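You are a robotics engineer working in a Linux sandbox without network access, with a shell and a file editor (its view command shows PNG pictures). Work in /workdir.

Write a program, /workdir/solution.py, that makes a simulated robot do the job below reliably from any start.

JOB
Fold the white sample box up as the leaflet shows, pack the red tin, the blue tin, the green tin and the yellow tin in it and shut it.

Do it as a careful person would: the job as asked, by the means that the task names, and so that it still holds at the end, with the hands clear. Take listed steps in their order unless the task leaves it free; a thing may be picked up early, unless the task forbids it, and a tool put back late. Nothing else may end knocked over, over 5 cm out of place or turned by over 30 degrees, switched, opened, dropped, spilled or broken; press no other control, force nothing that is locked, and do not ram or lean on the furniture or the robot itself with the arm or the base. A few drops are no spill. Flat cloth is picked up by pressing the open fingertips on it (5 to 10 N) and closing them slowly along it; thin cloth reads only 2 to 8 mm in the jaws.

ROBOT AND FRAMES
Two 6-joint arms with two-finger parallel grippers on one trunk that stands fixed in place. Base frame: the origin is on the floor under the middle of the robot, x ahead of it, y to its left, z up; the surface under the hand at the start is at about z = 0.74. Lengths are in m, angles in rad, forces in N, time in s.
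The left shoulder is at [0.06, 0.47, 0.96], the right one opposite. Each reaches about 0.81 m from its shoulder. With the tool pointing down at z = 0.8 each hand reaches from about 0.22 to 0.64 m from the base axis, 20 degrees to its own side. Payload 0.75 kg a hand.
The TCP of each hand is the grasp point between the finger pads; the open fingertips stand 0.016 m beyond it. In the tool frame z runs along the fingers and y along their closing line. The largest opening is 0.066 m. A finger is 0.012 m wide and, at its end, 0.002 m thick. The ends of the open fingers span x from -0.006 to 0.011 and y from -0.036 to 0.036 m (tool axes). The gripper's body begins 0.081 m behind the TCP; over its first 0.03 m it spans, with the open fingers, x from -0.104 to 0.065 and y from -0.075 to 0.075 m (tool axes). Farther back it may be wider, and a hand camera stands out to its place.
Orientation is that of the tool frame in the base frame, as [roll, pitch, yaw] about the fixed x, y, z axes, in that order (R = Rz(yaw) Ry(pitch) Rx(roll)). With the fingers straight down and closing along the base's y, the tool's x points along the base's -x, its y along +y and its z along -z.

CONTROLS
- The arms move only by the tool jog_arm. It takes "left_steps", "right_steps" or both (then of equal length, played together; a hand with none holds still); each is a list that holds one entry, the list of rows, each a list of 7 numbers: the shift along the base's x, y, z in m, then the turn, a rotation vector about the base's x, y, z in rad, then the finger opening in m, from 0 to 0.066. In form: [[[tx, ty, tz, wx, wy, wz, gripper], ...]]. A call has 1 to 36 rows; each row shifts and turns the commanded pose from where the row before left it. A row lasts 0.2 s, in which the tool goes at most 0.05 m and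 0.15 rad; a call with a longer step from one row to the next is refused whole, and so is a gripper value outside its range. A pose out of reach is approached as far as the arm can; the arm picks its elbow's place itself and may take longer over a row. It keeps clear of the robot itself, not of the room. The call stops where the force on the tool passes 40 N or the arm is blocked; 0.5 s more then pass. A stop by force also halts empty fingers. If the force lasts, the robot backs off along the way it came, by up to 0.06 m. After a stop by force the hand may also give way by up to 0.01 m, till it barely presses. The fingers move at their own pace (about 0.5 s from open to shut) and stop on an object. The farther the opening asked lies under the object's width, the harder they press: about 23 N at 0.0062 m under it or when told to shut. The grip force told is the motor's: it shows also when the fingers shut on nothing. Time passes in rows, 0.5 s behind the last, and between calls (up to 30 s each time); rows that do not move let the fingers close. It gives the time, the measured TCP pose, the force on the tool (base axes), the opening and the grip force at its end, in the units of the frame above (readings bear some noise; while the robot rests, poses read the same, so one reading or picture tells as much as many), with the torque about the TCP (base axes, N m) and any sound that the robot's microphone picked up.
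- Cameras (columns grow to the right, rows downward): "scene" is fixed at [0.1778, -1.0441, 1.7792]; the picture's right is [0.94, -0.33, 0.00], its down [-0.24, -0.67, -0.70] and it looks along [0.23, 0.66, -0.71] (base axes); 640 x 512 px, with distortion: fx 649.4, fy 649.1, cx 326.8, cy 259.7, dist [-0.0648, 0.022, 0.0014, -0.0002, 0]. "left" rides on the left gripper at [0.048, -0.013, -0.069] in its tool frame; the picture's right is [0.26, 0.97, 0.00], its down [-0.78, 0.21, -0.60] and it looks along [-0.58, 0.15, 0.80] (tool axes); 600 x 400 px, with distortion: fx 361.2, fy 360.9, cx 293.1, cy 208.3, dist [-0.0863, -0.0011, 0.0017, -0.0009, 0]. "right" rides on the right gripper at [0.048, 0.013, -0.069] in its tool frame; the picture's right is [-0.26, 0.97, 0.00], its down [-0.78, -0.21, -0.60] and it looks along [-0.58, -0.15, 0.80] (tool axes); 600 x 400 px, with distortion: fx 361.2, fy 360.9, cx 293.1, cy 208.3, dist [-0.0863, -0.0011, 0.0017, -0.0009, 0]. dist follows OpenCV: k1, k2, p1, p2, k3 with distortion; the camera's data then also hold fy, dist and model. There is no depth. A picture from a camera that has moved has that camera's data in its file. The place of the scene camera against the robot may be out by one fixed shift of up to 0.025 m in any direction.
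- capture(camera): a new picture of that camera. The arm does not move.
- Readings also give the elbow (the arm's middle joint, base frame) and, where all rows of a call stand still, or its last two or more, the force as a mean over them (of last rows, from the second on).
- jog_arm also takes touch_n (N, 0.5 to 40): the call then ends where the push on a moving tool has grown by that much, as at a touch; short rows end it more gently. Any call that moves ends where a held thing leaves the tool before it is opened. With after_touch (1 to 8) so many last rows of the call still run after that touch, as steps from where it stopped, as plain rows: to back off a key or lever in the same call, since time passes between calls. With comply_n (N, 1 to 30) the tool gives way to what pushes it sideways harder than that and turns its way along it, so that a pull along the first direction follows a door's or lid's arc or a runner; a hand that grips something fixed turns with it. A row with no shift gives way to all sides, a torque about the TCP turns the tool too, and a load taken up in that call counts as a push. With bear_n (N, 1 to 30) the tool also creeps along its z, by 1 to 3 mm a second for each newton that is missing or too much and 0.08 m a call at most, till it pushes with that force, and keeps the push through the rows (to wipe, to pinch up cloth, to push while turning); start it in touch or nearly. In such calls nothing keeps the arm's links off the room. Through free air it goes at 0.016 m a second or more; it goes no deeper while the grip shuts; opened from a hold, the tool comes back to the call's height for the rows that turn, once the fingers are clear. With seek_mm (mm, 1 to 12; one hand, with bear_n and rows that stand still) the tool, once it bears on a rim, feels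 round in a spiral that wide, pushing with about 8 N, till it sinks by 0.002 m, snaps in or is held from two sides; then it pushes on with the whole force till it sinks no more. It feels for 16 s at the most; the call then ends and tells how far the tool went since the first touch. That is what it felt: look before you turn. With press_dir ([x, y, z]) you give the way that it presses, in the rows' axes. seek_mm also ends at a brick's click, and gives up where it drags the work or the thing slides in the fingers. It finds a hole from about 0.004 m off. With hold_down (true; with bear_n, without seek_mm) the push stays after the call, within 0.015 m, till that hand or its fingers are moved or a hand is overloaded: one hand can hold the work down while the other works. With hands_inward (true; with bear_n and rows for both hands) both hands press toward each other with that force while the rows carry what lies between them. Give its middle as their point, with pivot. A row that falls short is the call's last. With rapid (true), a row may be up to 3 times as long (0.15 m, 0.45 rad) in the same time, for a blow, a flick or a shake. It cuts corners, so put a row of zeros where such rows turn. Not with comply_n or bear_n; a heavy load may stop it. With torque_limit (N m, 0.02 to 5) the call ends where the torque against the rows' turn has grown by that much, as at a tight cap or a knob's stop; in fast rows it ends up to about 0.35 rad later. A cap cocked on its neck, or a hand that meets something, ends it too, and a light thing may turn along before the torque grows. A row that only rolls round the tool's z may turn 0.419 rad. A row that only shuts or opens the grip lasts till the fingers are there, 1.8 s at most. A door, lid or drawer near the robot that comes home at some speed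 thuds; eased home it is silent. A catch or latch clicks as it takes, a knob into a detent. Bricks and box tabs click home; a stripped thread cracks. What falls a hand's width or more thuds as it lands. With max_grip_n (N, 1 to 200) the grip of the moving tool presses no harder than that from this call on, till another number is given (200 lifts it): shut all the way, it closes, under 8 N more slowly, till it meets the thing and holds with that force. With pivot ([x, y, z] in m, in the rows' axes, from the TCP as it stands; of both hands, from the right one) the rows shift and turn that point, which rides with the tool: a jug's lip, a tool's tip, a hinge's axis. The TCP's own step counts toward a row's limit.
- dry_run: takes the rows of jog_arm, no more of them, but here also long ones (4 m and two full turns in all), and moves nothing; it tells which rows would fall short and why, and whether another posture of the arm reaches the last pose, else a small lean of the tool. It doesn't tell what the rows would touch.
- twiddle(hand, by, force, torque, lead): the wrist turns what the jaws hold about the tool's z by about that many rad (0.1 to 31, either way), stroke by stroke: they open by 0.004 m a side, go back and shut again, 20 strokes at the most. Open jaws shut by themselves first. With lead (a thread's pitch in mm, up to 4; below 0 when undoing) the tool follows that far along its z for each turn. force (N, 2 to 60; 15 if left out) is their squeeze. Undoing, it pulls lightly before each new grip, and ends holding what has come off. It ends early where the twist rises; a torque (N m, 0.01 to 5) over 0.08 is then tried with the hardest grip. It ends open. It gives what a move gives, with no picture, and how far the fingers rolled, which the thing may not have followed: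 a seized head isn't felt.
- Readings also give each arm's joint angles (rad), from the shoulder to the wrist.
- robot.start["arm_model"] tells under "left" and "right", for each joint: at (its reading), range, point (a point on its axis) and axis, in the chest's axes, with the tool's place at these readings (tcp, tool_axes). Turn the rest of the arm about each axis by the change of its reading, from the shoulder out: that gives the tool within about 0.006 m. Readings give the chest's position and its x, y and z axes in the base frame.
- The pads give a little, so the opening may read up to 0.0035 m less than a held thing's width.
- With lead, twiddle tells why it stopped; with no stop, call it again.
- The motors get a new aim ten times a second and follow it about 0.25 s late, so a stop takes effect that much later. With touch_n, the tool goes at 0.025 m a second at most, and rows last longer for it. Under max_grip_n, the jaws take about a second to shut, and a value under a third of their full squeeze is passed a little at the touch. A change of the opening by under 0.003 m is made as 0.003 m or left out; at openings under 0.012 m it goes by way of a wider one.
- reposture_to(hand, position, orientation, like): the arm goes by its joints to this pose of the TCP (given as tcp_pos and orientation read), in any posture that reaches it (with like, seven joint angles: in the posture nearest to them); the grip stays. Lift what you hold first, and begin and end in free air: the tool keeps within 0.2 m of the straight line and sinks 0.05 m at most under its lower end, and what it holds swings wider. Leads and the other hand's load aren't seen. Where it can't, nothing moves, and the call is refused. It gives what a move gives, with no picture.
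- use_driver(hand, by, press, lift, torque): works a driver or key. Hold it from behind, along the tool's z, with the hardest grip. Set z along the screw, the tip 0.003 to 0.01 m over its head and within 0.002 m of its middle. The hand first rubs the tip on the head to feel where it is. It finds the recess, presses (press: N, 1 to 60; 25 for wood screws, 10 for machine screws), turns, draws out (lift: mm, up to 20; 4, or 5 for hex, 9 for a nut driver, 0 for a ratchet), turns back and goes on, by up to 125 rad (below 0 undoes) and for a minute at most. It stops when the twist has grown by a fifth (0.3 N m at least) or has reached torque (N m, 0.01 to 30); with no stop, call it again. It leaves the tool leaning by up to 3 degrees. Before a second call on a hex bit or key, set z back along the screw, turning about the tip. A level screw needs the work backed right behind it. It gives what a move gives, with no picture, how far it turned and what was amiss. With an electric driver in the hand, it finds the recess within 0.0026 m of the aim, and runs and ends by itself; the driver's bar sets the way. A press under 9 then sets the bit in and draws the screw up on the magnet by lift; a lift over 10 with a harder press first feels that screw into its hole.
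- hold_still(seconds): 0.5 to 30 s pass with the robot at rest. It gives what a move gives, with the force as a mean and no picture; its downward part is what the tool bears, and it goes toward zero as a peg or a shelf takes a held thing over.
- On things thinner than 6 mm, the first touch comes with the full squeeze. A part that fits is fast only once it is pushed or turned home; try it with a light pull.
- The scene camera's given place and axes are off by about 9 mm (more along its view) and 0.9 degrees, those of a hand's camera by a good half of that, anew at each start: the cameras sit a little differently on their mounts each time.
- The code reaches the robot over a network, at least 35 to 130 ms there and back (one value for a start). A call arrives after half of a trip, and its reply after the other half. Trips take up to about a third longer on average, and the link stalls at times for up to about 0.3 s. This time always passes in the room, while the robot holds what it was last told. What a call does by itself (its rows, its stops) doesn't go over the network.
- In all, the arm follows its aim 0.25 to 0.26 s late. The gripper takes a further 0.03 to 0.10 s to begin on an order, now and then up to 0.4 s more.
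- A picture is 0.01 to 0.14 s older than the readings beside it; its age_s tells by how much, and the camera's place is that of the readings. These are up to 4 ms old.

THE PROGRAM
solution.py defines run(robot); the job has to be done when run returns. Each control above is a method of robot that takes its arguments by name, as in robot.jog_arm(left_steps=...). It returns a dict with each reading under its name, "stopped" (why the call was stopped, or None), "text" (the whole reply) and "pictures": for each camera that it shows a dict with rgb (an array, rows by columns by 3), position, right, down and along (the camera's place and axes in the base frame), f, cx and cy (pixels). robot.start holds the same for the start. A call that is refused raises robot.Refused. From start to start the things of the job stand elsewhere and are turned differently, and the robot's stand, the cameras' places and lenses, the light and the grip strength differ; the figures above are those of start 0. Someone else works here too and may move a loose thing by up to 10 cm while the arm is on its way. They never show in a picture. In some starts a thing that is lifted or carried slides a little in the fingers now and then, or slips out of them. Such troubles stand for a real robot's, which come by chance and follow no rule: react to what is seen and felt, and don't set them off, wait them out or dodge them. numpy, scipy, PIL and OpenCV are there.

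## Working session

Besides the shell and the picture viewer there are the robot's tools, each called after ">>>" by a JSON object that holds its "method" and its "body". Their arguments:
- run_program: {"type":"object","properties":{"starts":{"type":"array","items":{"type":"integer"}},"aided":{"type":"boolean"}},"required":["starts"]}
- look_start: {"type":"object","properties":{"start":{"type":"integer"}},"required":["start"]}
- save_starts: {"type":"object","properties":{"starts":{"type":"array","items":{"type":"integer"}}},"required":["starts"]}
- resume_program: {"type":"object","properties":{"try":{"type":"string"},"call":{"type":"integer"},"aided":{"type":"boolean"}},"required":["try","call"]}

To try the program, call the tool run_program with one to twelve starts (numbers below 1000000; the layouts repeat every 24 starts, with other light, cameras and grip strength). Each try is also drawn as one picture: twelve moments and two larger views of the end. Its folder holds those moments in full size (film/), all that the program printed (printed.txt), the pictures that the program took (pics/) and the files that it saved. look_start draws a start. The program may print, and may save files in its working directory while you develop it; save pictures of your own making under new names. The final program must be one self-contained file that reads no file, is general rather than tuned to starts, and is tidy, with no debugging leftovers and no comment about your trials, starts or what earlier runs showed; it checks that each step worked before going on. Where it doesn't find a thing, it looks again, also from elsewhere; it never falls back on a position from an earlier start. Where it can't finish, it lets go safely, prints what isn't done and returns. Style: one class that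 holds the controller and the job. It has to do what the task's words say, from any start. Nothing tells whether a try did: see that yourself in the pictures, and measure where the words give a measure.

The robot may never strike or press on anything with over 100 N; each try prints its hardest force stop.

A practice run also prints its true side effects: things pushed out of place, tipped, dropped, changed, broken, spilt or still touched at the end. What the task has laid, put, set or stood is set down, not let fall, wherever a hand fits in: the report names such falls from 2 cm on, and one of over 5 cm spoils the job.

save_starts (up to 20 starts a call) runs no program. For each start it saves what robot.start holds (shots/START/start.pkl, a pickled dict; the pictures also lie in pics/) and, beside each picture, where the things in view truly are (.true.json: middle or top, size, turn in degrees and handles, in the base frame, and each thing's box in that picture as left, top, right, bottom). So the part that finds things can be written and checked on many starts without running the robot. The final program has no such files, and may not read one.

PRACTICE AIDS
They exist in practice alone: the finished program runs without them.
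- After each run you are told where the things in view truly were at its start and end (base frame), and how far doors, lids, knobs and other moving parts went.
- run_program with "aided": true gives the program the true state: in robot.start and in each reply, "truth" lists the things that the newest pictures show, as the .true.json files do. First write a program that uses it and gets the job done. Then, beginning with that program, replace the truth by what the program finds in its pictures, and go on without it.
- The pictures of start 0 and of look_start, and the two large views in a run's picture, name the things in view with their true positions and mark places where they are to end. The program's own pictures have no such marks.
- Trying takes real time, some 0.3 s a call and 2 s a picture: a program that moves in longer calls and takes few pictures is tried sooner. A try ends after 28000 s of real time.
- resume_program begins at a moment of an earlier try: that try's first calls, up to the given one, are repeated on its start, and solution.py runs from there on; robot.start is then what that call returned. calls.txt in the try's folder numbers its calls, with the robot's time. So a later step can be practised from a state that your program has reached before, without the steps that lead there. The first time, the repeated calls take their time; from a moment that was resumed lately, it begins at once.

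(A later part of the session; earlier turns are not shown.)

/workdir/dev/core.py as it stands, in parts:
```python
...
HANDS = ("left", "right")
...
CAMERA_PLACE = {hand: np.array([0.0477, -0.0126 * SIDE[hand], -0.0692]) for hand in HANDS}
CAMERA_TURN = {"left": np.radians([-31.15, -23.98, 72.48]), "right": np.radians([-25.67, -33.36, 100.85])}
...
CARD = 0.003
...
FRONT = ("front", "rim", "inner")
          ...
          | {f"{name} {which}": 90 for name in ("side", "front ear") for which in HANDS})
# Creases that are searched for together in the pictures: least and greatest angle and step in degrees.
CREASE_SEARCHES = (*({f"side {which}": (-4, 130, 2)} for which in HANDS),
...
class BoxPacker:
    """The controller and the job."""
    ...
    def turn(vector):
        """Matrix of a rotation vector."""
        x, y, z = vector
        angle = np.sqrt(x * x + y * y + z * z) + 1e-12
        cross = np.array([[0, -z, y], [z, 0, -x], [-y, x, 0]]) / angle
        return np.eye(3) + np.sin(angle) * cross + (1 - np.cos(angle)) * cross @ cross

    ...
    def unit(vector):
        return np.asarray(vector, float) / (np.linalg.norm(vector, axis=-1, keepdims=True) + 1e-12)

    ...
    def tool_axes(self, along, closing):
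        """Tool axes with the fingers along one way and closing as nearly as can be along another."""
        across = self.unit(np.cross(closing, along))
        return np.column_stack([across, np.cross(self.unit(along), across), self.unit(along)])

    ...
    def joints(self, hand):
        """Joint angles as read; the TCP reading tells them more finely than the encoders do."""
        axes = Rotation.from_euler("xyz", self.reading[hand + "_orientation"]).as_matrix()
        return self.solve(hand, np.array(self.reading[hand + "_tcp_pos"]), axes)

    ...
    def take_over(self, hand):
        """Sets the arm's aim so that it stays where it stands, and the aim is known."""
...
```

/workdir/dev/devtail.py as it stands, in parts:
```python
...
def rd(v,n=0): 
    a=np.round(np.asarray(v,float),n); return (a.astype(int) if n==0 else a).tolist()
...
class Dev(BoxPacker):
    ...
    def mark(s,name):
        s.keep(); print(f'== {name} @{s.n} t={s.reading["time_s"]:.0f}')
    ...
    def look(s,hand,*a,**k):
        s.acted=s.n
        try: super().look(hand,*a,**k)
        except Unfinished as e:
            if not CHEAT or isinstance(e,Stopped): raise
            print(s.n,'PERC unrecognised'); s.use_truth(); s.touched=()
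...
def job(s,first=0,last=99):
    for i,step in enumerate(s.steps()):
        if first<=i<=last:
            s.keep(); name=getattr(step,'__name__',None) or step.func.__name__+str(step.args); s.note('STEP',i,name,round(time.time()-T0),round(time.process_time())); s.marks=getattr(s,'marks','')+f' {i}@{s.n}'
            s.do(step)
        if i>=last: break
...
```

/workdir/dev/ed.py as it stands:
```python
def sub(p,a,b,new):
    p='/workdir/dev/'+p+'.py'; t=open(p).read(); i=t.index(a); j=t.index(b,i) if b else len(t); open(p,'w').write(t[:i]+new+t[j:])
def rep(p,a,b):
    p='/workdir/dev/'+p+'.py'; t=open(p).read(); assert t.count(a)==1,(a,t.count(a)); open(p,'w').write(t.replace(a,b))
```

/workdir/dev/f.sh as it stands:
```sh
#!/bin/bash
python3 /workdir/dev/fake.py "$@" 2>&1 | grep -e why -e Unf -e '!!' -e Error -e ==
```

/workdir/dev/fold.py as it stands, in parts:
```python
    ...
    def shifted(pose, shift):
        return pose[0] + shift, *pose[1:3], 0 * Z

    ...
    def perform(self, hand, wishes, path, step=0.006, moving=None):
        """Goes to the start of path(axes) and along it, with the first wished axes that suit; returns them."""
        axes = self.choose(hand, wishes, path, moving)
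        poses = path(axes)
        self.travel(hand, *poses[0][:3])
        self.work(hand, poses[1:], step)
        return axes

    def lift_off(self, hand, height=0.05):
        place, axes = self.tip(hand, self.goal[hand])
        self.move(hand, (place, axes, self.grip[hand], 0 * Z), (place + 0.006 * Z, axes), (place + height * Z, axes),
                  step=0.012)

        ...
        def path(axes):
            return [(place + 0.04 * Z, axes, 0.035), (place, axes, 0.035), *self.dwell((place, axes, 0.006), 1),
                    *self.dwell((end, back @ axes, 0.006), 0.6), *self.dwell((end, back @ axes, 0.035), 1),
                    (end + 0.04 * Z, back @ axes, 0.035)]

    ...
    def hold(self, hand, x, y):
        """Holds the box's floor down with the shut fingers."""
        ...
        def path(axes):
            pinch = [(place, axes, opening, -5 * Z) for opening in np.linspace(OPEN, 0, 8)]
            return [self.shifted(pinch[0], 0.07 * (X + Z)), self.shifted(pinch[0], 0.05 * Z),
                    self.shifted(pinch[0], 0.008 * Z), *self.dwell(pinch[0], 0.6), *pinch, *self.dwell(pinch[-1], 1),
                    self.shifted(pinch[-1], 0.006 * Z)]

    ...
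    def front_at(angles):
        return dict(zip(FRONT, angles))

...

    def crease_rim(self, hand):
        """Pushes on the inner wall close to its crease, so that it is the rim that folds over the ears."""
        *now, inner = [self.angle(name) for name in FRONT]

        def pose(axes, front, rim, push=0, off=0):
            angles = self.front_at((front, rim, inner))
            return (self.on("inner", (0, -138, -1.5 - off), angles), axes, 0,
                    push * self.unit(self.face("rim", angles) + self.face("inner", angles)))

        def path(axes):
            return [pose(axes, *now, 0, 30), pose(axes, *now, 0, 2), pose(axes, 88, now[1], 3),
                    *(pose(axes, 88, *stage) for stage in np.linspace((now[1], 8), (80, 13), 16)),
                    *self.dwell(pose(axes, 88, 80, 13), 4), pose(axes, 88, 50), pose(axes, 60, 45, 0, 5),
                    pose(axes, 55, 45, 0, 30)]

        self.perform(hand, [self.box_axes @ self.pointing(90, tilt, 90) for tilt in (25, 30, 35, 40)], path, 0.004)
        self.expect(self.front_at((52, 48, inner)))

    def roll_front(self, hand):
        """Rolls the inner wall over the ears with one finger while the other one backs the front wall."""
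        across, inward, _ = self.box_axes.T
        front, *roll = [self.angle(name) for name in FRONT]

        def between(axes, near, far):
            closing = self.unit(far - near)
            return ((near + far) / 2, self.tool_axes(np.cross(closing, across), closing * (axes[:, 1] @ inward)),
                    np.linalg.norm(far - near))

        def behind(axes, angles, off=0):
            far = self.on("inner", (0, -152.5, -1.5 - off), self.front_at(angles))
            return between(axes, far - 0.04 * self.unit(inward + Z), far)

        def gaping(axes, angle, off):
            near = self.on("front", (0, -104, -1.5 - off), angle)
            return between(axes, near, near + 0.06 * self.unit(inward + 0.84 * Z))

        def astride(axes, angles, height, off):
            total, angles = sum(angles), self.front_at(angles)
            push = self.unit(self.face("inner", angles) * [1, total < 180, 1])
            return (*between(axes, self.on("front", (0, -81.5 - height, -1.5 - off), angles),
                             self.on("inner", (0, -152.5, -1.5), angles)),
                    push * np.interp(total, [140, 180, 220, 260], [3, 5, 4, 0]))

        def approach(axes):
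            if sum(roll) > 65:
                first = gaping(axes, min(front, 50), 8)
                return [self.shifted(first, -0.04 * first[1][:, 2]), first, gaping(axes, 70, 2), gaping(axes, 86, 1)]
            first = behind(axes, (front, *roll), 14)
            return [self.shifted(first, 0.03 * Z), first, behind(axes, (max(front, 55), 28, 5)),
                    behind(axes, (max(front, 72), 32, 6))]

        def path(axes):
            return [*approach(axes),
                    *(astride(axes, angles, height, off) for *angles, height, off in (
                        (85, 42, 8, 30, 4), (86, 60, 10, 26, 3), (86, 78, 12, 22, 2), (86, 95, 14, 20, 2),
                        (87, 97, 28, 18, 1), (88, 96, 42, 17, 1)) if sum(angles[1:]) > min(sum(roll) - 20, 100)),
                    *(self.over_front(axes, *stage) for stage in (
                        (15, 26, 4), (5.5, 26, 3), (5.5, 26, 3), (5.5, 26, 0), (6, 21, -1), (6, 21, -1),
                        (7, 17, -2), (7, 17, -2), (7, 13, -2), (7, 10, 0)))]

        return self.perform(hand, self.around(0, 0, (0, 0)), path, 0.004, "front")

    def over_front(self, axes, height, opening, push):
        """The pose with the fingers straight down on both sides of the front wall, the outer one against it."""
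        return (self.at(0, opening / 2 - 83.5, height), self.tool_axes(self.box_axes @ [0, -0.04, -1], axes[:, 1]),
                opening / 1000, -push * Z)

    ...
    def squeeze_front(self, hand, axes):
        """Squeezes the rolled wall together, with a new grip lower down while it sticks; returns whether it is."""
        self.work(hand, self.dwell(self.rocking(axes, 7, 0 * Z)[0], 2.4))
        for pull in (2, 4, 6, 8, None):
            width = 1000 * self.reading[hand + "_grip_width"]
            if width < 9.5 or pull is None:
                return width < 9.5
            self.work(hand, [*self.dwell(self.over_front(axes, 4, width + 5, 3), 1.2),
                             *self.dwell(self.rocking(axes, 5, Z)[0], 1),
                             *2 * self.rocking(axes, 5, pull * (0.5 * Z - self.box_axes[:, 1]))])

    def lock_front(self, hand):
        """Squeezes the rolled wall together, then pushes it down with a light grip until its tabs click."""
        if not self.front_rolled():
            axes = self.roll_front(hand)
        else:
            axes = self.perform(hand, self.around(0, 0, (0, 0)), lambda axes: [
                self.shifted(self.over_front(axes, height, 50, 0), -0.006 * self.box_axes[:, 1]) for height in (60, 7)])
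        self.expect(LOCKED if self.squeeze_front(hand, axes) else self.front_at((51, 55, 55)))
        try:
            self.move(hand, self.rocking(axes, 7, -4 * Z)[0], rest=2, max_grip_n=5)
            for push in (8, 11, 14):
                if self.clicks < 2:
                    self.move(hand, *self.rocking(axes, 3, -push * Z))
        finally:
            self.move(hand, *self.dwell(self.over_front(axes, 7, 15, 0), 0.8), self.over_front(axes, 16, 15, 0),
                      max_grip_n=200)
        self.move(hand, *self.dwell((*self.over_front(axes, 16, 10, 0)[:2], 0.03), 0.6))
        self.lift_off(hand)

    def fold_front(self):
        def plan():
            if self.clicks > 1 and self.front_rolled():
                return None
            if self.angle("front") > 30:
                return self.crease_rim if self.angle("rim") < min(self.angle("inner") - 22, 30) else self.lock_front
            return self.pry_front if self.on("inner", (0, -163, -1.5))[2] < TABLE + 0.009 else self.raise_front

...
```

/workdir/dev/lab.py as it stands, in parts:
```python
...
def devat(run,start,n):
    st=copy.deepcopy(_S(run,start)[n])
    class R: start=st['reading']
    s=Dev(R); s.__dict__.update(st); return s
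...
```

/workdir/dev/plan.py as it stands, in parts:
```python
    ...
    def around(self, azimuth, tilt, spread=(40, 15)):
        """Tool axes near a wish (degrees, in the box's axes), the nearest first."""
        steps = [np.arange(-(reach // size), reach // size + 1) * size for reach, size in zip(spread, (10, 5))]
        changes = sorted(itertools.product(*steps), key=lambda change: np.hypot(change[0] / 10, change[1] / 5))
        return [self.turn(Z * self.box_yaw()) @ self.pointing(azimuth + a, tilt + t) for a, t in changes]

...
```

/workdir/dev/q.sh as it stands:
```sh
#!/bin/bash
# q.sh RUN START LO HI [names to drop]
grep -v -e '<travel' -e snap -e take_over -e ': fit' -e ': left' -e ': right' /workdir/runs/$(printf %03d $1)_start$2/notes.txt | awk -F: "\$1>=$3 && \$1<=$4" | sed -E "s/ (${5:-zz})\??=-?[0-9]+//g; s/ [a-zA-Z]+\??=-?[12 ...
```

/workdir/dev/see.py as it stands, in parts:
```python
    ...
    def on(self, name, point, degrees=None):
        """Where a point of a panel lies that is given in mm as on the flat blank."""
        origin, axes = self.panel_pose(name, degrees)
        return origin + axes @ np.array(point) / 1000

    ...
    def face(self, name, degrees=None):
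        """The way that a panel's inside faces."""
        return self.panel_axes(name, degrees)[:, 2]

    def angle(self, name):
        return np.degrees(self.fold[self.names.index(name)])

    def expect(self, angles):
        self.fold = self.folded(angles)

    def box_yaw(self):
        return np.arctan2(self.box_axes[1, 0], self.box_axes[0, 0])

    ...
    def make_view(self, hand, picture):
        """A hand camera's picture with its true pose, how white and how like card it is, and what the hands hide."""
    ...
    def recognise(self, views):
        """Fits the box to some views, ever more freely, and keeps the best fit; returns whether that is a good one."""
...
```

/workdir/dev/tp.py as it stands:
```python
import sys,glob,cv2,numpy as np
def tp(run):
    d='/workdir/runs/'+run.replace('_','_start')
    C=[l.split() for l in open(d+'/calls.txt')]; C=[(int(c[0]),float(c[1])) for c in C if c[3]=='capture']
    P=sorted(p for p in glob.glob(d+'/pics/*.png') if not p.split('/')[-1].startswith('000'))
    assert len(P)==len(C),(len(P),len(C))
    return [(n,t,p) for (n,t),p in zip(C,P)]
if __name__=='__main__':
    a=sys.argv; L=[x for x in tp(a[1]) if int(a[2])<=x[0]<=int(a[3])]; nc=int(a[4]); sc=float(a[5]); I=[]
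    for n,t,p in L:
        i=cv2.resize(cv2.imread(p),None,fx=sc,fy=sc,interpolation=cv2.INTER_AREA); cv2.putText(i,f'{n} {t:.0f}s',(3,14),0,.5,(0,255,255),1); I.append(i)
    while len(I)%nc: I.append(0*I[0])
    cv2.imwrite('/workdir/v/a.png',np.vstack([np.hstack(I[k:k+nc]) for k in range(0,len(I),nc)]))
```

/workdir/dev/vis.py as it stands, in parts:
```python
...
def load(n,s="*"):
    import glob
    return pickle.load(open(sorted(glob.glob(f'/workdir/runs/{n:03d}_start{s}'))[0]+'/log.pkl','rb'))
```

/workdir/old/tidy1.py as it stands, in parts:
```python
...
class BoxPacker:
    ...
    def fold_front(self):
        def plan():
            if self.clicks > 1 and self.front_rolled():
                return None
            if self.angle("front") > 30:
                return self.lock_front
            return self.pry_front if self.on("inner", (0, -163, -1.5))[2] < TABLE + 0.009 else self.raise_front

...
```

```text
truly, at the start (base frame, m): white sample box middle [0.477, 0.01, 0.741], turned -22.0 degrees; red tin middle [0.429, -0.239, 0.754], turned -103.0 degrees; white sample box inside top [0.477, 0.011, 0.743], turned -22.0 degrees; blue tin middle [0.507, -0.24, 0.754], turned -94.0 degrees; green tin middle [0.585, -0.241, 0.754], turned -85.0 degrees; yellow tin middle [0.663, -0.242, 0.754], turned -76.0 degrees; white sample box left side middle [0.374, 0.051, 0.741], turned to 0.0 degrees (shut 90.0, open 0.0); white sample box left front ear middle [0.336, -0.044, 0.741], turned to 0.0 degrees (shut 90.0, open 0.0); white sample box left back ear middle [0.411, 0.144, 0.741], turned to 0.0 degrees (shut 90.0, open 0.0); white sample box front wall middle [0.439, -0.084, 0.741], turned to -0.0 degrees (shut 90.0, open 0.0); white sample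 box wall top middle [0.431, -0.106, 0.741], turned to -0.0 degrees (shut 90.0, open 0.0); white sample box back wall middle [0.514, 0.104, 0.741], turned to -0.0 degrees (shut 90.0, open 0.0); white sample box inner wall middle [0.422, -0.127, 0.741], turned to -0.0 degrees (shut 90.0, open 0.0); white sample box left lid wing middle [0.457, 0.233, 0.741], turned to 0.0 degrees (shut 90.0, open 0.0); white sample box right side middle [0.58, -0.032, 0.741], turned to 0.0 degrees (shut 90.0, open 0.0); tin carrier middle [0.546, -0.24, 0.743], turned -91.0 degrees
truly, at the end (base frame, m): white sample box inside top [0.389, 0.004, 0.743], turned 1.0 degrees; green cloth middle [0.56, -0.464, 0.758], its own corners [[0.538, -0.356, 0.741], [0.543, -0.473, 0.745], [0.551, -0.629, 0.741], [0.65, -0.396, 0.741]], 38% lying open; folded blue t-shirt middle [0.587, 0.472, 0.769], turned -89.0 degrees; tin carrier middle [0.546, -0.24, 0.743], turned -91.0 degrees; folded blue t-shirt middle [0.592, 0.477, 0.749], turned -91.0 degrees; white sample box wall top middle [0.39, -0.076, 0.781], turned to 81.2 degrees (shut 90.0, open 0.0); white sample box back wall middle [0.388, 0.085, 0.761], turned to 87.0 degrees (shut 90.0, open 0.0); white sample box front wall middle [0.39, -0.08, 0.761], turned to 89.3 degrees (shut 90.0, open 0.0); white sample box inner wall middle [0.39, -0.072, 0.762], turned to 97.6 degrees (shut 90.0, open 0.0); white sample box lid flap middle [0.39, -0.068, 0.759], turned to 84.2 degrees (shut 90.0, open 0.0)
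truly, parts that move: white sample box left side turns from 90 (shut) to 0 (open) degrees: 0 at the start, 0 to 160.1 on the way, 90.2 at the end; white sample box left front ear turns from 90 (shut) to 0 (open) degrees: 0 at the start, -77.1 to 148.5 on the way, 89.5 at the end; white sample box left back ear turns from 90 (shut) to 0 (open) degrees: 0 at the start, -77.1 to 148.6 on the way, 89.3 at the end; white sample box front wall turns from 90 (shut) to 0 (open) degrees: -0 at the start, -0.1 to 90.2 on the way, 89.3 at the end; white sample box wall top turns from 90 (shut) to 0 (open) degrees: -0 at the start, -0.1 to 97 on the way, 81.2 at the end; white sample box back wall turns from 90 (shut) to 0 (open) degrees: -0 at the start, -0 to 90.7 on the way, 87 at the end; white sample box inner wall turns from 90 (shut) to 0 (open) degrees: -0 at the start, -0 to 109.7 on the way, 97.6 at the end; white sample box left lid wing turns from 90 (shut) to 0 (open) degrees: 0 at the start, 0 to 166.1 on the way, 89.9 at the end
267 heard click, click
 0@0 1@31 2@37 3@106 4@123 5@134 6@159 7@176 8@195 9@205 10@223 11@233 12@274 13@318 14@341 15@361 16@383 17@386 18@403 19@420 20@438 21@455 22@479
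480  box [389, 2, 741] y1 t0 sL?=90 feL=90 beL=89 front=89 rim=81 back=87 inner=98 wL?=90 sR?=90 lid?=95 flap?=84 beR?=89 wR?=99 feR?=90
== end @480 t=1745

start 93: the program ran to its end; ended at 1600 s after 466 calls; force stops 1, the hardest at 40 N; side effects: none; picture: runs/072_start93/film.png
truly, at the start (base frame, m): white sample box middle [0.393, -0.001, 0.741], turned 13.0 degrees; red tin middle [0.358, -0.239, 0.754], turned -113.0 degrees; white sample box inside top [0.393, 0.001, 0.743], turned 13.0 degrees; blue tin middle [0.434, -0.253, 0.754], turned -104.0 degrees; green tin middle [0.511, -0.267, 0.754], turned -95.0 degrees; yellow tin middle [0.588, -0.282, 0.754], turned -86.0 degrees; green cloth middle [0.46, -0.464, 0.758], its own corners [[0.438, -0.356, 0.741], [0.443, -0.473, 0.745], [0.451, -0.629, 0.741], [0.55, -0.395, 0.741]], 38% lying open; tin carrier middle [0.473, -0.26, 0.743], turned -101.0 degrees; white sample box back wall middle [0.37, 0.098, 0.741], turned to -0.0 degrees (shut 90.0, open 0.0); white sample box left back ear middle [0.262, 0.071, 0.741], turned to 0.0 degrees (shut 90.0, open 0.0); white sample box lid middle [0.347, 0.191, 0.741], turned to -0.0 degrees (shut 90.0, open 0.0); white sample box right back ear middle [0.478, 0.123, 0.741], turned to 0.0 degrees (shut 90.0, open 0.0); white sample box left lid wing middle [0.248, 0.17, 0.741], turned to 0.0 degrees (shut 90.0, open 0.0); white sample box right side middle [0.502, 0.025, 0.741], turned to 0.0 degrees (shut 90.0, open 0.0); leaflet middle [0.763, -0.375, 0.873], turned -90.0 degrees; white sample box front wall middle [0.417, -0.099, 0.741], turned to -0.0 degrees (shut 90.0, open 0.0)
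truly, at the end (base frame, m): white sample box inside top [0.405, -0.002, 0.743], turned 1.0 degrees; folded blue t-shirt middle [0.486, 0.473, 0.769], turned -89.0 degrees; green cloth middle [0.46, -0.464, 0.758], its own corners [[0.438, -0.356, 0.741], [0.443, -0.473, 0.745], [0.451, -0.629, 0.741], [0.55, -0.395, 0.741]], 38% lying open; folded blue t-shirt middle [0.492, 0.477, 0.749], turned -91.0 degrees; tin carrier middle [0.473, -0.26, 0.743], turned -101.0 degrees; white sample box wall top middle [0.407, -0.082, 0.781], turned to 81.1 degrees (shut 90.0, open 0.0); white sample box front wall middle [0.407, -0.086, 0.761], turned to 89.3 degrees (shut 90.0, open 0.0); white sample box back wall middle [0.403, 0.079, 0.761], turned to 86.9 degrees (shut 90.0, open 0.0); white sample box inner wall middle [0.407, -0.079, 0.762], turned to 97.7 degrees (shut 90.0, open 0.0); white sample box lid flap middle [0.407, -0.074, 0.76], turned to 84.4 degrees (shut 90.0, open 0.0)
truly, parts that move: white sample box back wall turns from 90 (shut) to 0 (open) degrees: -0 at the start, -0 to 90.7 on the way, 86.9 at the end; white sample box left back ear turns from 90 (shut) to 0 (open) degrees: 0 at the start, -77.2 to 149.3 on the way, 89.3 at the end; white sample box lid turns from 90 (shut) to 0 (open) degrees: -0 at the start, -0.1 to 95.1 on the way, 95.1 at the end; white sample box right back ear turns from 90 (shut) to 0 (open) degrees: 0 at the start, -69.9 to 148.8 on the way, 89.3 at the end; white sample box left lid wing turns from 90 (shut) to 0 (open) degrees: 0 at the start, 0 to 159.3 on the way, 90.3 at the end; white sample box right side turns from 90 (shut) to 0 (open) degrees: 0 at the start, 0 to 157.9 on the way, 90.2 at the end; white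 sample box front wall turns from 90 (shut) to 0 (open) degrees: -0 at the start, -0 to 90.4 on the way, 89.3 at the end; white sample box right lid wing turns from 90 (shut) to 0 (open) degrees: 0 at the start, 0 to 167.7 on the way, 96.3 at the end
110 STOP row 22 (right hand): the force on the tool passed
269 heard click, click
 0@0 1@34 2@40 3@100 4@126 5@137 6@161 7@178 8@196 9@206 10@225 11@235 12@276 13@311 14@329 15@347 16@365 17@368 18@386 19@405 20@423 21@441 22@465
466  box [405, -4, 741] y1 t0 back=87 beL=89 lid?=95 beR?=89 wL?=90 sR?=90 front=89 wR?=96 feL=90 flap?=84 inner=98 sL?=90 feR?=90 rim=81
== end @466 t=1600
```

```bash
cd /workdir; grep -c crease_rim runs/072_*/notes.txt | tr '\n' ' '; echo; dev/q.sh 72 91 240 270 'beL|beR|sL|sR' 170 | sed -E 's/l\[[^]]*\] e\[[^]]*\] g0 F[0-9]+ //; s/box \[[^]]*\]//'
```

```text
runs/072_start73/notes.txt:0 runs/072_start75/notes.txt:0 runs/072_start76/notes.txt:0 runs/072_start78/notes.txt:0 runs/072_start79/notes.txt:0 runs/072_start80/notes.txt:0 runs/072_start81/notes.txt:0 runs/072_start91/notes.txt:0 runs/072_start93/notes.txt:0 runs/072_start94/notes.txt:0 
242: refit 1   325/341 d[0, 0] 0.1 
244:  y-1 feL=84 feR=85 <hold
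245:  y-1 feL=84 feR=85 <hold
247: refit 1   283/296 d[0, -2] 0.2 front=3/0 inner=-3/-7
249: r[4, -125, 27] e[-1, -18, -16] g66 F22  y-1 inner=11 rim=11 feL=84 front=6 feR=85 <pry_front
250: r[4, -114, 38] e[0, -7, -5] g66 F33  y-1 inner=17 rim=37 feL=84 feR=85 <pry_front
251: r[4, -132, 41] e[-1, 0, -2] g66 F20  y-1 inner=3 rim=15 feL=84 feR=85 <pry_front
255: refit 2   470/618 d[-1, -1] -0.0 *inner=26/19
255: refit 2   552/590 d[-1, -1] 0.1 *front=5/1 *inner=16/19
255: refit 2   552/590 d[-1, -1] 0.1 *front=5/1 *inner=16/19
257: r[-1, -79, 75] e[-1, -26, 1] g36 F18  y-1 inner=10 rim=29 feL=87 front=65 feR=88 <raise_front
258: r[0, -53, 74] e[0, 0, 0] g36 F15  y-1 inner=9 rim=26 feL=90 front=90 feR=90 <raise_front
259: r[0, -109, 112] e[0, -1, -3] g36 F9  y-1 inner=5 rim=17 feL=84 front=48 feR=86 <raise_front
263: refit 2   446/591 d[0, -1] 0.0 *inner=80/70
263: refit 2   570/603 d[0, -1] 0.0 
263: refit 2   484/555 d[0, -1] 0.0 *inner=236/70
265: r[0, -69, 27] e[0, 9, 20] g31 F17  y-1 inner=14 rim=98 feL=90 front=89 feR=90 <roll_front
266: r[0, -69, 19] e[0, 10, 12] g26 F2  y-1 inner=43 rim=98 feL=90 front=90 feR=90 <roll_front
266: 266 STOP row 6 (right hand): the held thing left the tool;
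269: r[2, -77, 11] e[2, 2, 4] g10 F7  y0 inner=100 rim=80 feL=90 front=90 feR=90 <roll_front
269: 269 STOP row 12 (right hand): the held thing left the tool
```

```bash
cd /workdir; cat dev/lab.py | head -60; cat dev/build.py; sed -n 272,300p runs/071_start91/calls.txt | tr '\n' ';'; echo; sed -n 263,272p runs/072_start91/calls.txt | tr '\n' ';'
```

```text
import sys,pickle,numpy as np,cv2
sys.path.insert(0,'/workdir/dev')
import build
from vis import mosaic
STATE=''
exec(compile(build.source()+open(build.D+'devtail.py').read(),'/workdir/solution.py','exec'))
def getlog(run,start='*'): return pickle.load(open(build.rundir(run,start)+'/log.pkl','rb'))
def getstates(run,start='*'): return pickle.load(open(build.rundir(run,start)+'/states.pkl','rb'))
def getdev(run,n,start='*'):
    st=getstates(run,start)[n]
    class R: start=st['reading']
    s=Dev(R); s.__dict__.update(st); return s
def pics(run,start='*',lo=0,hi=9999,cams=None):
    out=[]
    for n,(name,k,r) in getlog(run,start).items():
        if name=='capture' and lo<=n<=hi and (not cams or k['camera'][0] in cams):
            im=r['pictures'][k['camera']]['rgb']; im=getrgb(run,start,n,k['camera']) if im is None else im.copy(); cv2.putText(im,f"{n} {k['camera']}",(5,20),0,0.7,(255,0,0),2); out.append(im)
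    return out


import functools,glob,os
@functools.lru_cache(64)
def picfiles(run,start='*'):
    caps=[n for n,(name,k,r) in getlog(run,start).items() if name=='capture']
    fs=sorted(glob.glob(build.rundir(run,start)+'/pics/*.png'),key=lambda f:int(os.path.basename(f).split('_')[0]))
    return dict(zip(caps,fs[-len(caps):]))
def getrgb(run,start,n,cam):
    f=picfiles(run,start)[n]; assert cam in os.path.basename(f)
    return cv2.imread(f)[...,::-1].copy()
_L=functools.lru_cache(16)(getlog); _S=functools.lru_cache(16)(getstates)
def devat(run,start,n):
    st=copy.deepcopy(_S(run,start)[n])
    class R: start=st['reading']
    s=Dev(R); s.__dict__.update(st); return s
def viewat(s,run,start,n):
    name,k,r=_L(run,start)[n]; h=k['camera']; s.reading=_S(run,start)[n]['reading']
    return s.make_view(h,dict(r['pictures'][h],rgb=getrgb(run,start,n,h)))
import sys,glob,pickle,base64,zlib,os
D=os.path.dirname(os.path.abspath(__file__))+'/'
PARTS=['core.py','plan.py','see.py','job.py','fold.py','pack.py']
def source(): return ''.join(open(D+p).read() for p in PARTS)
def rundir(run,start='*'): return sorted(glob.glob(f'/workdir/runs/{int(run):03d}_start{start}'))[0]
if __name__=='__main__':
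    state=''
    if len(sys.argv)>2:
        st=pickle.load(open(rundir(sys.argv[2],sys.argv[3])+'/states.pkl','rb'))[int(sys.argv[4])]
        state=base64.b64encode(zlib.compress(pickle.dumps(st))).decode()
    src=source()+open(D+'devtail.py').read()+open(D+sys.argv[1]+'.py').read()+f'STATE={state!r}\n'
    compile(src,'solution.py','exec'); open('/workdir/solution.py','w').write(src)
272 930.1 s jog_arm;273 930.1 s capture;274 942.0 s jog_arm;275 949.9 s jog_arm;276 953.1 s jog_arm;277 953.8 s reposture_to;278 954.6 s reposture_to;279 957.0 s jog_arm;280 960.0 s jog_arm;281 967.8 s jog_arm;282 968.8 s jog_arm;283 976.5 s jog_arm;284 977.7 s jog_arm;285 979.0 s jog_arm;286 982.0 s jog_arm;287 984.8 s jog_arm;288 985.5 s reposture_to;289 986.3 s reposture_to;290 988.2 s jog_arm;291 991.2 s jog_arm;292 995.5 s jog_arm;293 995.6 s capture;294 998.0 s jog_arm;295 998.1 s capture;296 1009.8 s jog_arm;297 1017.6 s jog_arm;298 1020.7 s jog_arm;299 1023.7 s jog_arm;300 1031.5 s jog_arm;
263 875.8 s capture;264 886.9 s jog_arm;265 895.3 s jog_arm;266 897.5 s jog_arm;267 898.3 s reposture_to;268 899.0 s reposture_to;269 903.0 s jog_arm;270 903.8 s reposture_to;271 904.5 s reposture_to;272 905.2 s jog_arm;
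```

```bash
cd /workdir; cat > dev/r5.py <<'E'
import sys,json; sys.path.insert(0,'/workdir/dev')
from lab import *
from tp import tp
def tview(s,p):
    j=json.load(open(p[:-4]+'.json')); h=p.split('_')[-1][:-4]
    A=np.column_stack([j['right'],j['down'],j['along']]); u,_,v=np.linalg.svd(A); A=u@v@s.turn(CAMERA_TURN[h]).T
    s.reading=dict(s.reading); s.reading[h+'_tcp_pos']=np.array(j['position'])-A@CAMERA_PLACE[h]; s.reading[h+'_orientation']=Rotation.from_matrix(A).as_euler('xyz')
    return s.make_view(h,dict(j,rgb=cv2.imread(p)[...,::-1].copy()))
if __name__=='__main__':
    P={n:p for n,t,p in tp('071_91')}
    s=devat(72,91,247); s.tr={}
    o=BoxPacker.refit
    def rf(s,v,t,f,tr=5):
        r=o(s,v,t,f,tr); print('   ',t,f,tr,int(r[1].sum()),r[0].sum(),rd([s.angle(k) for k in FRONT])); return r
    BoxPacker.refit=rf
    for ns,e in (((258,),None),((263,265),(2,20,8)),((271,273),(50,26,4)),((293,295),(51,55,55)),((312,314),(51,55,55)),((333,335),(89,82,97))):
        s.touched=FRONT if e else ()
        if e: s.expect(s.front_at(e))
        r=s.recognise([tview(s,P[n]) for n in ns]); print(ns,r,rd(s.box_place*1000),rd(np.degrees(s.box_yaw()),1),rd([s.angle(k) for k in FRONT]))
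E
python3 dev/r5.py
```

```text
    () False 5 315 325 [4, -3, -3]
(258,) True [406, 19, 742] -2.1 [4, -3, -3]
    () False 5 612 652 [1, 18, 7]
    ('front', 'rim', 'inner') False 50 602 647 [3, 16, 7]
    ('front', 'rim', 'inner') False 5 609 652 [5, -1, 22]
(263, 265) True [407, 19, 742] -1.9 [1, 18, 7]
    () False 5 471 625 [51, 26, 4]
    ('front', 'rim', 'inner') False 50 599 637 [47, 21, 4]
    ('front', 'rim', 'inner') False 5 600 637 [47, 16, 11]
(271, 273) True [408, 19, 742] -1.9 [47, 16, 11]
    () False 5 430 470 [51, 55, 55]
    ('front', 'rim', 'inner') False 50 618 686 [53, 2, 48]
    ('front', 'rim', 'inner') False 5 618 686 [53, 2, 48]
(293, 295) True [407, 20, 741] -2.3 [53, 2, 48]
    () False 5 430 471 [50, 55, 55]
    ('front', 'rim', 'inner') False 50 616 678 [53, 2, 48]
    ('front', 'rim', 'inner') False 5 616 678 [53, 2, 48]
(312, 314) True [406, 18, 741] -3.0 [53, 2, 48]
    () False 5 398 565 [86, 82, 97]
    ('front', 'rim', 'inner') False 50 513 580 [49, 82, 94]
    ('front', 'rim', 'inner') False 5 621 683 [53, 2, 48]
(333, 335) True [406, 18, 741] -3.1 [53, 2, 48]
```

```bash
cd /workdir; cat > dev/xd.py <<'E'
def exp(s):
    global MAXSTOP; MAXSTOP=4
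    s.tr={}; s.n=295
    s.box_place=np.array([.407,.020,.7415]); s.box_axes=s.turn(Z*np.radians(-2.3)); s.expect(s.front_at((53,2,48)))
    for h in HANDS: s.take_over(h); s.goal[h]=s.joints(h); s.force[h]=0*Z
    s.lift_off('left',0.07); s.touched=FRONT
    cr=s.crease_rim
    def crease_rim(h):
        global SPLIT
        SPLIT=10
        try: return cr(h)
        finally: SPLIT=0
    Dev.crease_rim=lambda s,h:crease_rim(h)
    s.fold_front()
E
python3 dev/build.py xd 72 91 263; ls runs | grep '_start2$'
```

```text
047_start2
048_start2
050_start2
051_start2
```

>>> {"method": "resume_program", "body": {"try": "071_start91", "call": 295, "aided": true}}

```text
start 91: the program ran to its end; ended at 1440 s after 139 calls; force stops 4, the hardest at 40 N; side effects: sample box is still touched; picture: runs/073_start91/film.png
truly, at the start (base frame, m): white sample box middle [0.467, 0.016, 0.741], turned -5.0 degrees; red tin middle [0.403, -0.217, 0.754], turned -105.0 degrees; white sample box inside top [0.467, 0.017, 0.743], turned -5.0 degrees; blue tin middle [0.481, -0.221, 0.754], turned -96.0 degrees; green tin middle [0.558, -0.225, 0.754], turned -87.0 degrees; yellow tin middle [0.636, -0.229, 0.754], turned -78.0 degrees; green cloth middle [0.51, -0.414, 0.758], its own corners [[0.488, -0.306, 0.741], [0.493, -0.423, 0.745], [0.501, -0.579, 0.741], [0.6, -0.346, 0.741]], 38% lying open; tin carrier middle [0.52, -0.223, 0.743], turned -93.0 degrees; white sample box inner wall middle [0.455, -0.13, 0.741], turned to 0.0 degrees (shut 90.0, open 0.0); white sample box left side middle [0.357, 0.025, 0.741], turned to 0.0 degrees (shut 90.0, open 0.0); white sample box wall top middle [0.457, -0.108, 0.741], turned to -0.0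 degrees (shut 90.0, open 0.0); white sample box left back ear middle [0.365, 0.125, 0.741], turned to 0.0 degrees (shut 90.0, open 0.0); white sample box left front ear middle [0.348, -0.077, 0.741], turned to 0.0 degrees (shut 90.0, open 0.0); white sample box front wall middle [0.459, -0.085, 0.741], turned to -0.0 degrees (shut 90.0, open 0.0); white sample box right front ear middle [0.569, -0.096, 0.741], turned to 0.0 degrees (shut 90.0, open 0.0); white sample box back wall middle [0.476, 0.117, 0.741], turned to -0.0 degrees (shut 90.0, open 0.0)
truly, at the end (base frame, m): white sample box middle [0.396, 0.024, 0.741], turned -1.0 degrees; red tin middle [0.403, -0.217, 0.754], turned -105.0 degrees; white sample box inside top [0.396, 0.026, 0.743], turned -1.0 degrees; blue tin middle [0.481, -0.221, 0.754], turned -96.0 degrees; green tin middle [0.558, -0.225, 0.754], turned -87.0 degrees; yellow tin middle [0.636, -0.229, 0.754], turned -78.0 degrees; white sample box back wall middle [0.398, 0.125, 0.741], turned to 0.0 degrees (shut 90.0, open 0.0); white sample box left back ear middle [0.328, 0.106, 0.761], turned to 84.8 degrees (shut 90.0, open 0.0); white sample box right back ear middle [0.467, 0.103, 0.761], turned to 84.2 degrees (shut 90.0, open 0.0); white sample box left side middle [0.304, 0.026, 0.761], turned to 89.4 degrees (shut 90.0, open 0.0); white sample box right side middle [0.487, 0.022, 0.761], turned to 89.4 degrees (shut 90.0, open 0.0); white sample box lid middle [0.4, 0.221, 0.742], turned to -0.0 degrees (shut 90.0, open 0.0); white sample box inner wall middle [0.394, -0.081, 0.797], turned to 42.9 degrees (shut 90.0, open 0.0); white sample box front wall middle [0.394, -0.07, 0.757], turned to 51.8 degrees (shut 90.0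, open 0.0); white sample box left front ear middle [0.327, -0.054, 0.761], turned to 86.4 degrees (shut 90.0, open 0.0); white sample box right front ear middle [0.462, -0.057, 0.761], turned to 86.4 degrees (shut 90.0, open 0.0)
truly, parts that move: white sample box inner wall turns from 90 (shut) to 0 (open) degrees: 0 at the start, 0 to 136.6 on the way, 42.9 at the end; white sample box left side turns from 90 (shut) to 0 (open) degrees: 0 at the start, 0 to 150.1 on the way, 89.4 at the end; white sample box wall top turns from 90 (shut) to 0 (open) degrees: -0 at the start, -0 to 28.1 on the way, 6.5 at the end; white sample box left back ear turns from 90 (shut) to 0 (open) degrees: 0 at the start, -41.3 to 142.1 on the way, 84.8 at the end; white sample box left front ear turns from 90 (shut) to 0 (open) degrees: 0 at the start, -40 to 140.7 on the way, 86.4 at the end; white sample box front wall turns from 90 (shut) to 0 (open) degrees: -0 at the start, -0 to 90.6 on the way, 51.8 at the end; white sample box right front ear turns from 90 (shut) to 0 (open) degrees: 0 at the start, -34 to 147.7 on the way, 86.4 at the end; white sample box back wall turns from 90 (shut) to 0 (open) degrees: -0 at the start, -0 to 2.6 on the way, 0 at the end
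resume differs 0.013000000000000012
362 STOP row 8 (right hand): the force on the tool passed 
Traceback (most recent call last): 2038, in run 2054, in exp 1539, in fold_front 1262, in achieve
<run_path>.Unfinished: the front wall is not locked

 0@0 1@32 2@38 3@99 4@118 5@129 6@154 7@173 8@192 9@202 10@221 11@231
434  box [396, 24, 741] y-1 t0 beL=85 beR=84 sL=89 sR=89 inner=43 front=52 feL=86 feR=86 rim?=6
== end @434 t=1440
```

```bash
cd /workdir; cat > dev/qf.sh <<'E'
#!/bin/bash
/workdir/dev/q.sh $1 $2 $3 $4 'beL|beR|sL|sR' 220 | sed -E 's/l\[[^]]*\] e\[[^]]*\] g0 F[0-9]+ //; s/box \[[^]]*\] y-?[0-9]+//'
E
chmod +x dev/qf.sh; dev/qf.sh 73 91 296 366 | grep -v refit
```

```text
298:  inner=43 front=52 feL=87 feR?=87 rim=8 <lift_off
307: r[-17, -12, 60] e[0, 0, -2] g0 F9  inner=43 front=51 feL=87 feR=87 rim=8 <slide_blank
312:  inner?=43 front=51 feL=87 feR=87 rim=8 <hold
313:  inner?=43 front=51 feL=87 feR=87 rim=8 <hold
317: r[-4, -65, 45] e[-4, 3, -5] g0 F17  inner=92 front=84 feL=89 feR=89 rim=17 <crease_rim
318: r[-4, -62, 37] e[-4, 4, -2] g0 F18  inner=108 front=75 feL=88 feR=88 rim=19 <crease_rim
319: r[-4, -62, 36] e[-4, 4, -2] g0 F16  inner=109 front=76 feL=88 feR=89 rim=19 <crease_rim
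320: r[1, -94, 55] e[1, 1, 1] g0 F20  inner=74 front=48 feL=86 feR=87 rim=13 <crease_rim
321: r[1, -116, 70] e[1, 0, -1] g0 F17  inner=54 front=48 feL=86 feR=87 rim=10 <crease_rim
327: r[-2, -74, 21] e[-2, 4, 14] g37 F8  inner=54 front=58 feL=87 feR=87 rim=7 <roll_front
327: 327 STOP row 30 (right hand): the held thing left the tool
330: r[2, -81, 6] e[2, -2, -1] g10 F26  inner=35 front=80 feL=89 feR=89 rim=7 <roll_front
331: r[2, -81, 7] e[2, -2, 0] g3 F13  inner=23 front=85 feL=89 feR=89 <squeeze_front
332: r[1, -80, 7] e[1, -2, 0] g4 F13  inner=21 front=86 feL=89 feR=89 rim=3 <lock_front
333: r[1, -80, 3] e[1, -2, 0] g4 F25  inner=23 front=85 feL=89 feR=89 rim=4 <lock_front
334: r[1, -80, 3] e[1, -2, 0] g4 F26  inner=24 front=85 feL=89 feR=89 rim=4 <lock_front
335: r[1, -80, 3] e[1, -2, 0] g4 F28  inner=23 front=86 feL=89 feR=89 rim=4 <lock_front
336: r[0, -78, 13] e[0, -2, -3] g15 F16  inner=38 front=81 feL=89 feR=89 rim=8 <lock_front
337: r[1, -79, 15] e[1, 0, -1] g30 F21  inner=38 front=70 feL=88 feR=88 rim=8 <lock_front
338: r[1, -80, 64] e[1, -2, -2] g30 F8  inner=41 front=59 feL=87 feR=87 rim=8 <lift_off
344: r[-3, -66, 44] e[-3, 3, -5] g0 F17  inner=96 front=84 feL=89 feR=89 rim=17 <crease_rim
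345: r[-4, -63, 37] e[-4, 3, 0] g0 F18  inner=109 front=75 feL=88 feR=88 rim=19 <crease_rim
346: r[-4, -63, 37] e[-4, 4, -1] g0 F18  inner=109 front=76 feL=88 feR=88 rim=19 <crease_rim
347: r[1, -93, 54] e[1, 1, 1] g0 F18  inner=78 front=48 feL=86 feR=86 rim=13 <crease_rim
348: r[0, -112, 71] e[0, -1, -2] g0 F17  inner=54 front=48 feL=86 feR=86 rim=10 <crease_rim
354: r[-2, -74, 22] e[-2, 4, 15] g37 F9  inner=54 front=59 feL=87 feR=87 rim=7 <roll_front
354: 354 STOP row 28 (right hand): the held thing left the tool
357: r[1, -81, 6] e[1, -2, -1] g13 F24  inner=35 front=77 feL=88 feR=88 rim=7 <roll_front
358: r[1, -79, 7] e[1, -1, 0] g2 F12  inner=15 front=90 feL=90 feR=90 <squeeze_front
359: r[1, -80, 7] e[1, -2, 0] g4 F11  inner=22 front=86 feL=89 feR=89 rim=4 <lock_front
360: r[0, -80, 3] e[0, -1, 0] g4 F27  inner=24 front=86 feL=89 feR=89 rim=4 <lock_front
361: r[0, -80, 3] e[0, -1, 0] g4 F28  inner=24 front=85 feL=89 feR=89 rim=4 <lock_front
362: r[-1, -80, 7] e[-1, -1, 4] g4 F23  t1 inner=24 front=84 feL=89 feR=89 rim=4 <lock_front
365: r[1, -80, 11] e[1, -4, -5] g15 F11  inner=37 front=78 feL=88 feR=88 rim=8 <lock_front
366: r[0, -79, 58] e[0, -1, -3] g27 F8  inner=42 front=64 feL=87 feR=87 rim=8 <back_off
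```

```bash
cd /workdir; cat > /tmp/e.py <<'E'
import sys; sys.path.insert(0,'/workdir/dev')
from ed import *
sub('fold','    def crease_rim(self, hand):','    def over_front(','''    def roll_front(self, hand):
        """Rolls the inner wall over the ears with one finger while the other one backs the front wall.

        Where the rim's inner crease gives way before its outer one, the fingers keep closer to the wall.
        """
        across, inward, _ = self.box_axes.T
        front, rim, inner = now = [self.angle(name) for name in FRONT]
        close = rim < min(inner - 22, 30)

        def between(axes, near, far):
            closing = self.unit(far - near)
            return ((near + far) / 2, self.tool_axes(np.cross(closing, across), closing * (axes[:, 1] @ inward)),
                    np.linalg.norm(far - near))

        def on_inner(angles, off=0):
            y = np.interp(sum(angles), [180, 250], [-145.5, -152.5]) if close else -152.5
            return self.on("inner", (0, y, -1.5 - off), self.front_at(angles))

        def behind(axes, angles, off=0):
            return between(axes, on_inner(angles, off) - 0.04 * self.unit(inward + Z), on_inner(angles, off))

        def gaping(axes, angle, off):
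            near = self.on("front", (0, -104, -1.5 - off), angle)
            return between(axes, near, near + 0.06 * self.unit(inward + 0.84 * Z))

        def astride(axes, angles, height, off):
            push = self.unit(self.face("inner", self.front_at(angles)) * [1, sum(angles) < 180, 1])
            return (*between(axes, self.on("front", (0, -81.5 - height, -1.5 - off), angles[0]), on_inner(angles)),
                    push * np.interp(sum(angles), [140, 180, 220, 260], [3, 5, 4, 0]))

        def approach(axes):
            if rim + inner > (90 if close else 65):
                first = gaping(axes, min(front, 50), 8)
                return [self.shifted(first, -0.04 * first[1][:, 2]), first, gaping(axes, 70, 2), gaping(axes, 86, 1)]
            first = behind(axes, now, 14)
            stages = [now] if close else [(max(front, 55), 28, 5), (max(front, 72), 32, 6)]
            return [self.shifted(first, 0.03 * Z), first, *(behind(axes, angles) for angles in stages)]

        def path(axes):
            return [*approach(axes),
                    *(astride(axes, angles, height, off) for *angles, height, off in (CLOSE_ROLL if close else ROLL)
                      if sum(angles[1:]) > min(rim + inner - 20, 100)),
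                    *(self.over_front(axes, height, min(opening, 19) if close else opening, push)
                      for height, opening, push in ROLL_END)]

        return self.perform(hand, self.around(0, 0, (0, 0)), path, 0.004, "front")

''')
rep('fold','''                return self.crease_rim if self.angle("rim") < min(self.angle("inner") - 22, 30) else self.lock_front
''','''                return self.lock_front
''')
rep('fold','''                if self.clicks < 2:
''','''                if self.clicks < 2 and self.reading[hand + "_grip_width"] > 2 * CARD:
''')
rep('fold','''                return width < 9.5
''','''                return 5.5 < width < 9.5
''')
rep('core','''# Creases that are searched for''','''# Stages of rolling the front: its three angles, and the backing fingertip's height and distance from it in mm.
ROLL = ((85, 42, 8, 30, 4), (86, 60, 10, 26, 3), (86, 78, 12, 22, 2), (86, 95, 14, 20, 2), (87, 97, 28, 18, 1),
        (88, 96, 42, 17, 1))
CLOSE_ROLL = ((84, 10, 70, 26, 2), (87, 12, 90, 26, 1), *3 * [(89, 15, 108, 25, 0)], *4 * [(90, 20, 120, 23, 0)],
              *4 * [(90, 40, 115, 20, 0)], *10 * [(90, 65, 108, 18, 0)])
# Its last stages, with the fingers straight down: their height and opening in mm, and their push in N.
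ROLL_END = ((15, 26, 4), (5.5, 26, 3), (5.5, 26, 3), (5.5, 26, 0), (6, 21, -1), (6, 21, -1), (7, 17, -2), (7, 17, -2),
            (7, 13, -2), (7, 10, 0))
# Creases that are searched for''')
E
python3 /tmp/e.py
cat > dev/xc.py <<'E'
def exp(s):
    job(s,0,10); s.hold('left',0,50)
    for a in ((52,0,51),(45,5,30),(60,25,70),(48,8,75),(60,0,23)):
        s.expect(s.front_at(a)); s.look('right',FRONT); n=s.n
        global SPLIT; SPLIT=1; s.lock_front('right'); SPLIT=0; print('==',n,s.n)
E
python3 dev/build.py xc; dev/f.sh | head -20
cat > dev/xd.py <<'E'
def exp(s):
    global MAXSTOP,SPLIT; MAXSTOP=4
    s.tr={}; s.n=295
    s.box_place=np.array([.407,.020,.7415]); s.box_axes=s.turn(Z*np.radians(-2.3)); s.expect(s.front_at((53,2,48)))
    for h in HANDS: s.take_over(h); s.goal[h]=s.joints(h); s.force[h]=0*Z
    s.lift_off('left',0.07); s.touched=FRONT; s.bench=s.box_place[:2].copy()
    s.hold('left',0,50); s.touched=FRONT; s.look('right',FRONT); s.clicks=0; s.mark('go')
    SPLIT=3; s.lock_front('right')
E
python3 dev/build.py xd 72 91 263
```

```text
== 229 281
== 283 335
== 337 390
== 392 444
== 446 498
==  0@0 1@31 2@33 3@92 4@110 5@121 6@145 7@162 8@181 9@191 10@210 498 946
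```

>>> {"method": "resume_program", "body": {"try": "071_start91", "call": 295, "aided": true}}

```text
start 91: the program ran to its end; ended at 1088 s after 45 calls; force stops 0; side effects: sample box is still touched; picture: runs/074_start91/film.png
truly, at the start (base frame, m): white sample box middle [0.467, 0.016, 0.741], turned -5.0 degrees; red tin middle [0.403, -0.217, 0.754], turned -105.0 degrees; white sample box inside top [0.467, 0.017, 0.743], turned -5.0 degrees; blue tin middle [0.481, -0.221, 0.754], turned -96.0 degrees; green tin middle [0.558, -0.225, 0.754], turned -87.0 degrees; yellow tin middle [0.636, -0.229, 0.754], turned -78.0 degrees; green cloth middle [0.51, -0.414, 0.758], its own corners [[0.488, -0.306, 0.741], [0.493, -0.423, 0.745], [0.501, -0.579, 0.741], [0.6, -0.346, 0.741]], 38% lying open; tin carrier middle [0.52, -0.223, 0.743], turned -93.0 degrees; white sample box inner wall middle [0.455, -0.13, 0.741], turned to 0.0 degrees (shut 90.0, open 0.0); white sample box left side middle [0.357, 0.025, 0.741], turned to 0.0 degrees (shut 90.0, open 0.0); white sample box wall top middle [0.457, -0.108, 0.741], turned to -0.0 degrees (shut 90.0, open 0.0); white sample box left back ear middle [0.365, 0.125, 0.741], turned to 0.0 degrees (shut 90.0, open 0.0); white sample box left front ear middle [0.348, -0.077, 0.741], turned to 0.0 degrees (shut 90.0, open 0.0); white sample box front wall middle [0.459, -0.085, 0.741], turned to -0.0 degrees (shut 90.0, open 0.0); white sample box right front ear middle [0.569, -0.096, 0.741], turned to 0.0 degrees (shut 90.0, open 0.0); white sample box back wall middle [0.476, 0.117, 0.741], turned to -0.0 degrees (shut 90.0, open 0.0)
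truly, at the end (base frame, m): white sample box middle [0.408, 0.013, 0.741], turned -3.0 degrees; red tin middle [0.403, -0.217, 0.754], turned -105.0 degrees; white sample box inside top [0.408, 0.014, 0.743], turned -3.0 degrees; blue tin middle [0.481, -0.221, 0.754], turned -96.0 degrees; green tin middle [0.558, -0.225, 0.754], turned -87.0 degrees; yellow tin middle [0.636, -0.229, 0.754], turned -78.0 degrees; white sample box inner wall middle [0.403, -0.075, 0.785], turned to 76.7 degrees (shut 90.0, open 0.0); white sample box back wall middle [0.413, 0.114, 0.742], turned to 0.0 degrees (shut 90.0, open 0.0); white sample box wall top middle [0.402, -0.093, 0.776], turned to 33.4 degrees (shut 90.0, open 0.0); white sample box front wall middle [0.402, -0.081, 0.757], turned to 52.6 degrees (shut 90.0, open 0.0); white sample box left back ear middle [0.343, 0.097, 0.76], turned to 84.9 degrees (shut 90.0, open 0.0); white sample box right back ear middle [0.481, 0.089, 0.76], turned to 84.3 degrees (shut 90.0, open 0.0); white sample box right front ear middle [0.47, -0.07, 0.76], turned to 87.7 degrees (shut 90.0, open 0.0); white sample box left front ear middle [0.336, -0.063, 0.76], turned to 87.7 degrees (shut 90.0, open 0.0); white sample box left side middle [0.317, 0.018, 0.761], turned to 91.1 degrees (shut 90.0, open 0.0); white sample box right side middle [0.499, 0.008, 0.761], turned to 91.1 degrees (shut 90.0, open 0.0)
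truly, parts that move: white sample box inner wall turns from 90 (shut) to 0 (open) degrees: 0 at the start, 0 to 132.4 on the way, 76.7 at the end; white sample box left side turns from 90 (shut) to 0 (open) degrees: 0 at the start, 0 to 91.1 on the way, 91.1 at the end; white sample box wall top turns from 90 (shut) to 0 (open) degrees: -0 at the start, -0 to 59.5 on the way, 33.4 at the end; white sample box left back ear turns from 90 (shut) to 0 (open) degrees: 0 at the start, 0 to 84.9 on the way, 84.9 at the end; white sample box left front ear turns from 90 (shut) to 0 (open) degrees: 0 at the start, 0 to 90.1 on the way, 87.7 at the end; white sample box front wall turns from 90 (shut) to 0 (open) degrees: -0 at the start, -0 to 90.9 on the way, 52.6 at the end; white sample box right front ear turns from 90 (shut) to 0 (open) degrees: 0 at the start, 0 to 90.1 on the way, 87.7 at the end; white sample box back wall turns from 90 (shut) to 0 (open) degrees: -0 at the start, -0 to 0.1 on the way, 0 at the end
resume differs 0.012900000000000023
== go @310 t=1031
 0@0 1@32 2@38 3@99 4@118 5@129 6@154 7@173 8@192 9@202 10@221 11@231
340  box [408, 13, 741] y-3 t0 beL=85 beR=84 sL=91 sR=91 inner=77 front=53 feL=88 feR=88 rim=33
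== end @340 t=1088
```

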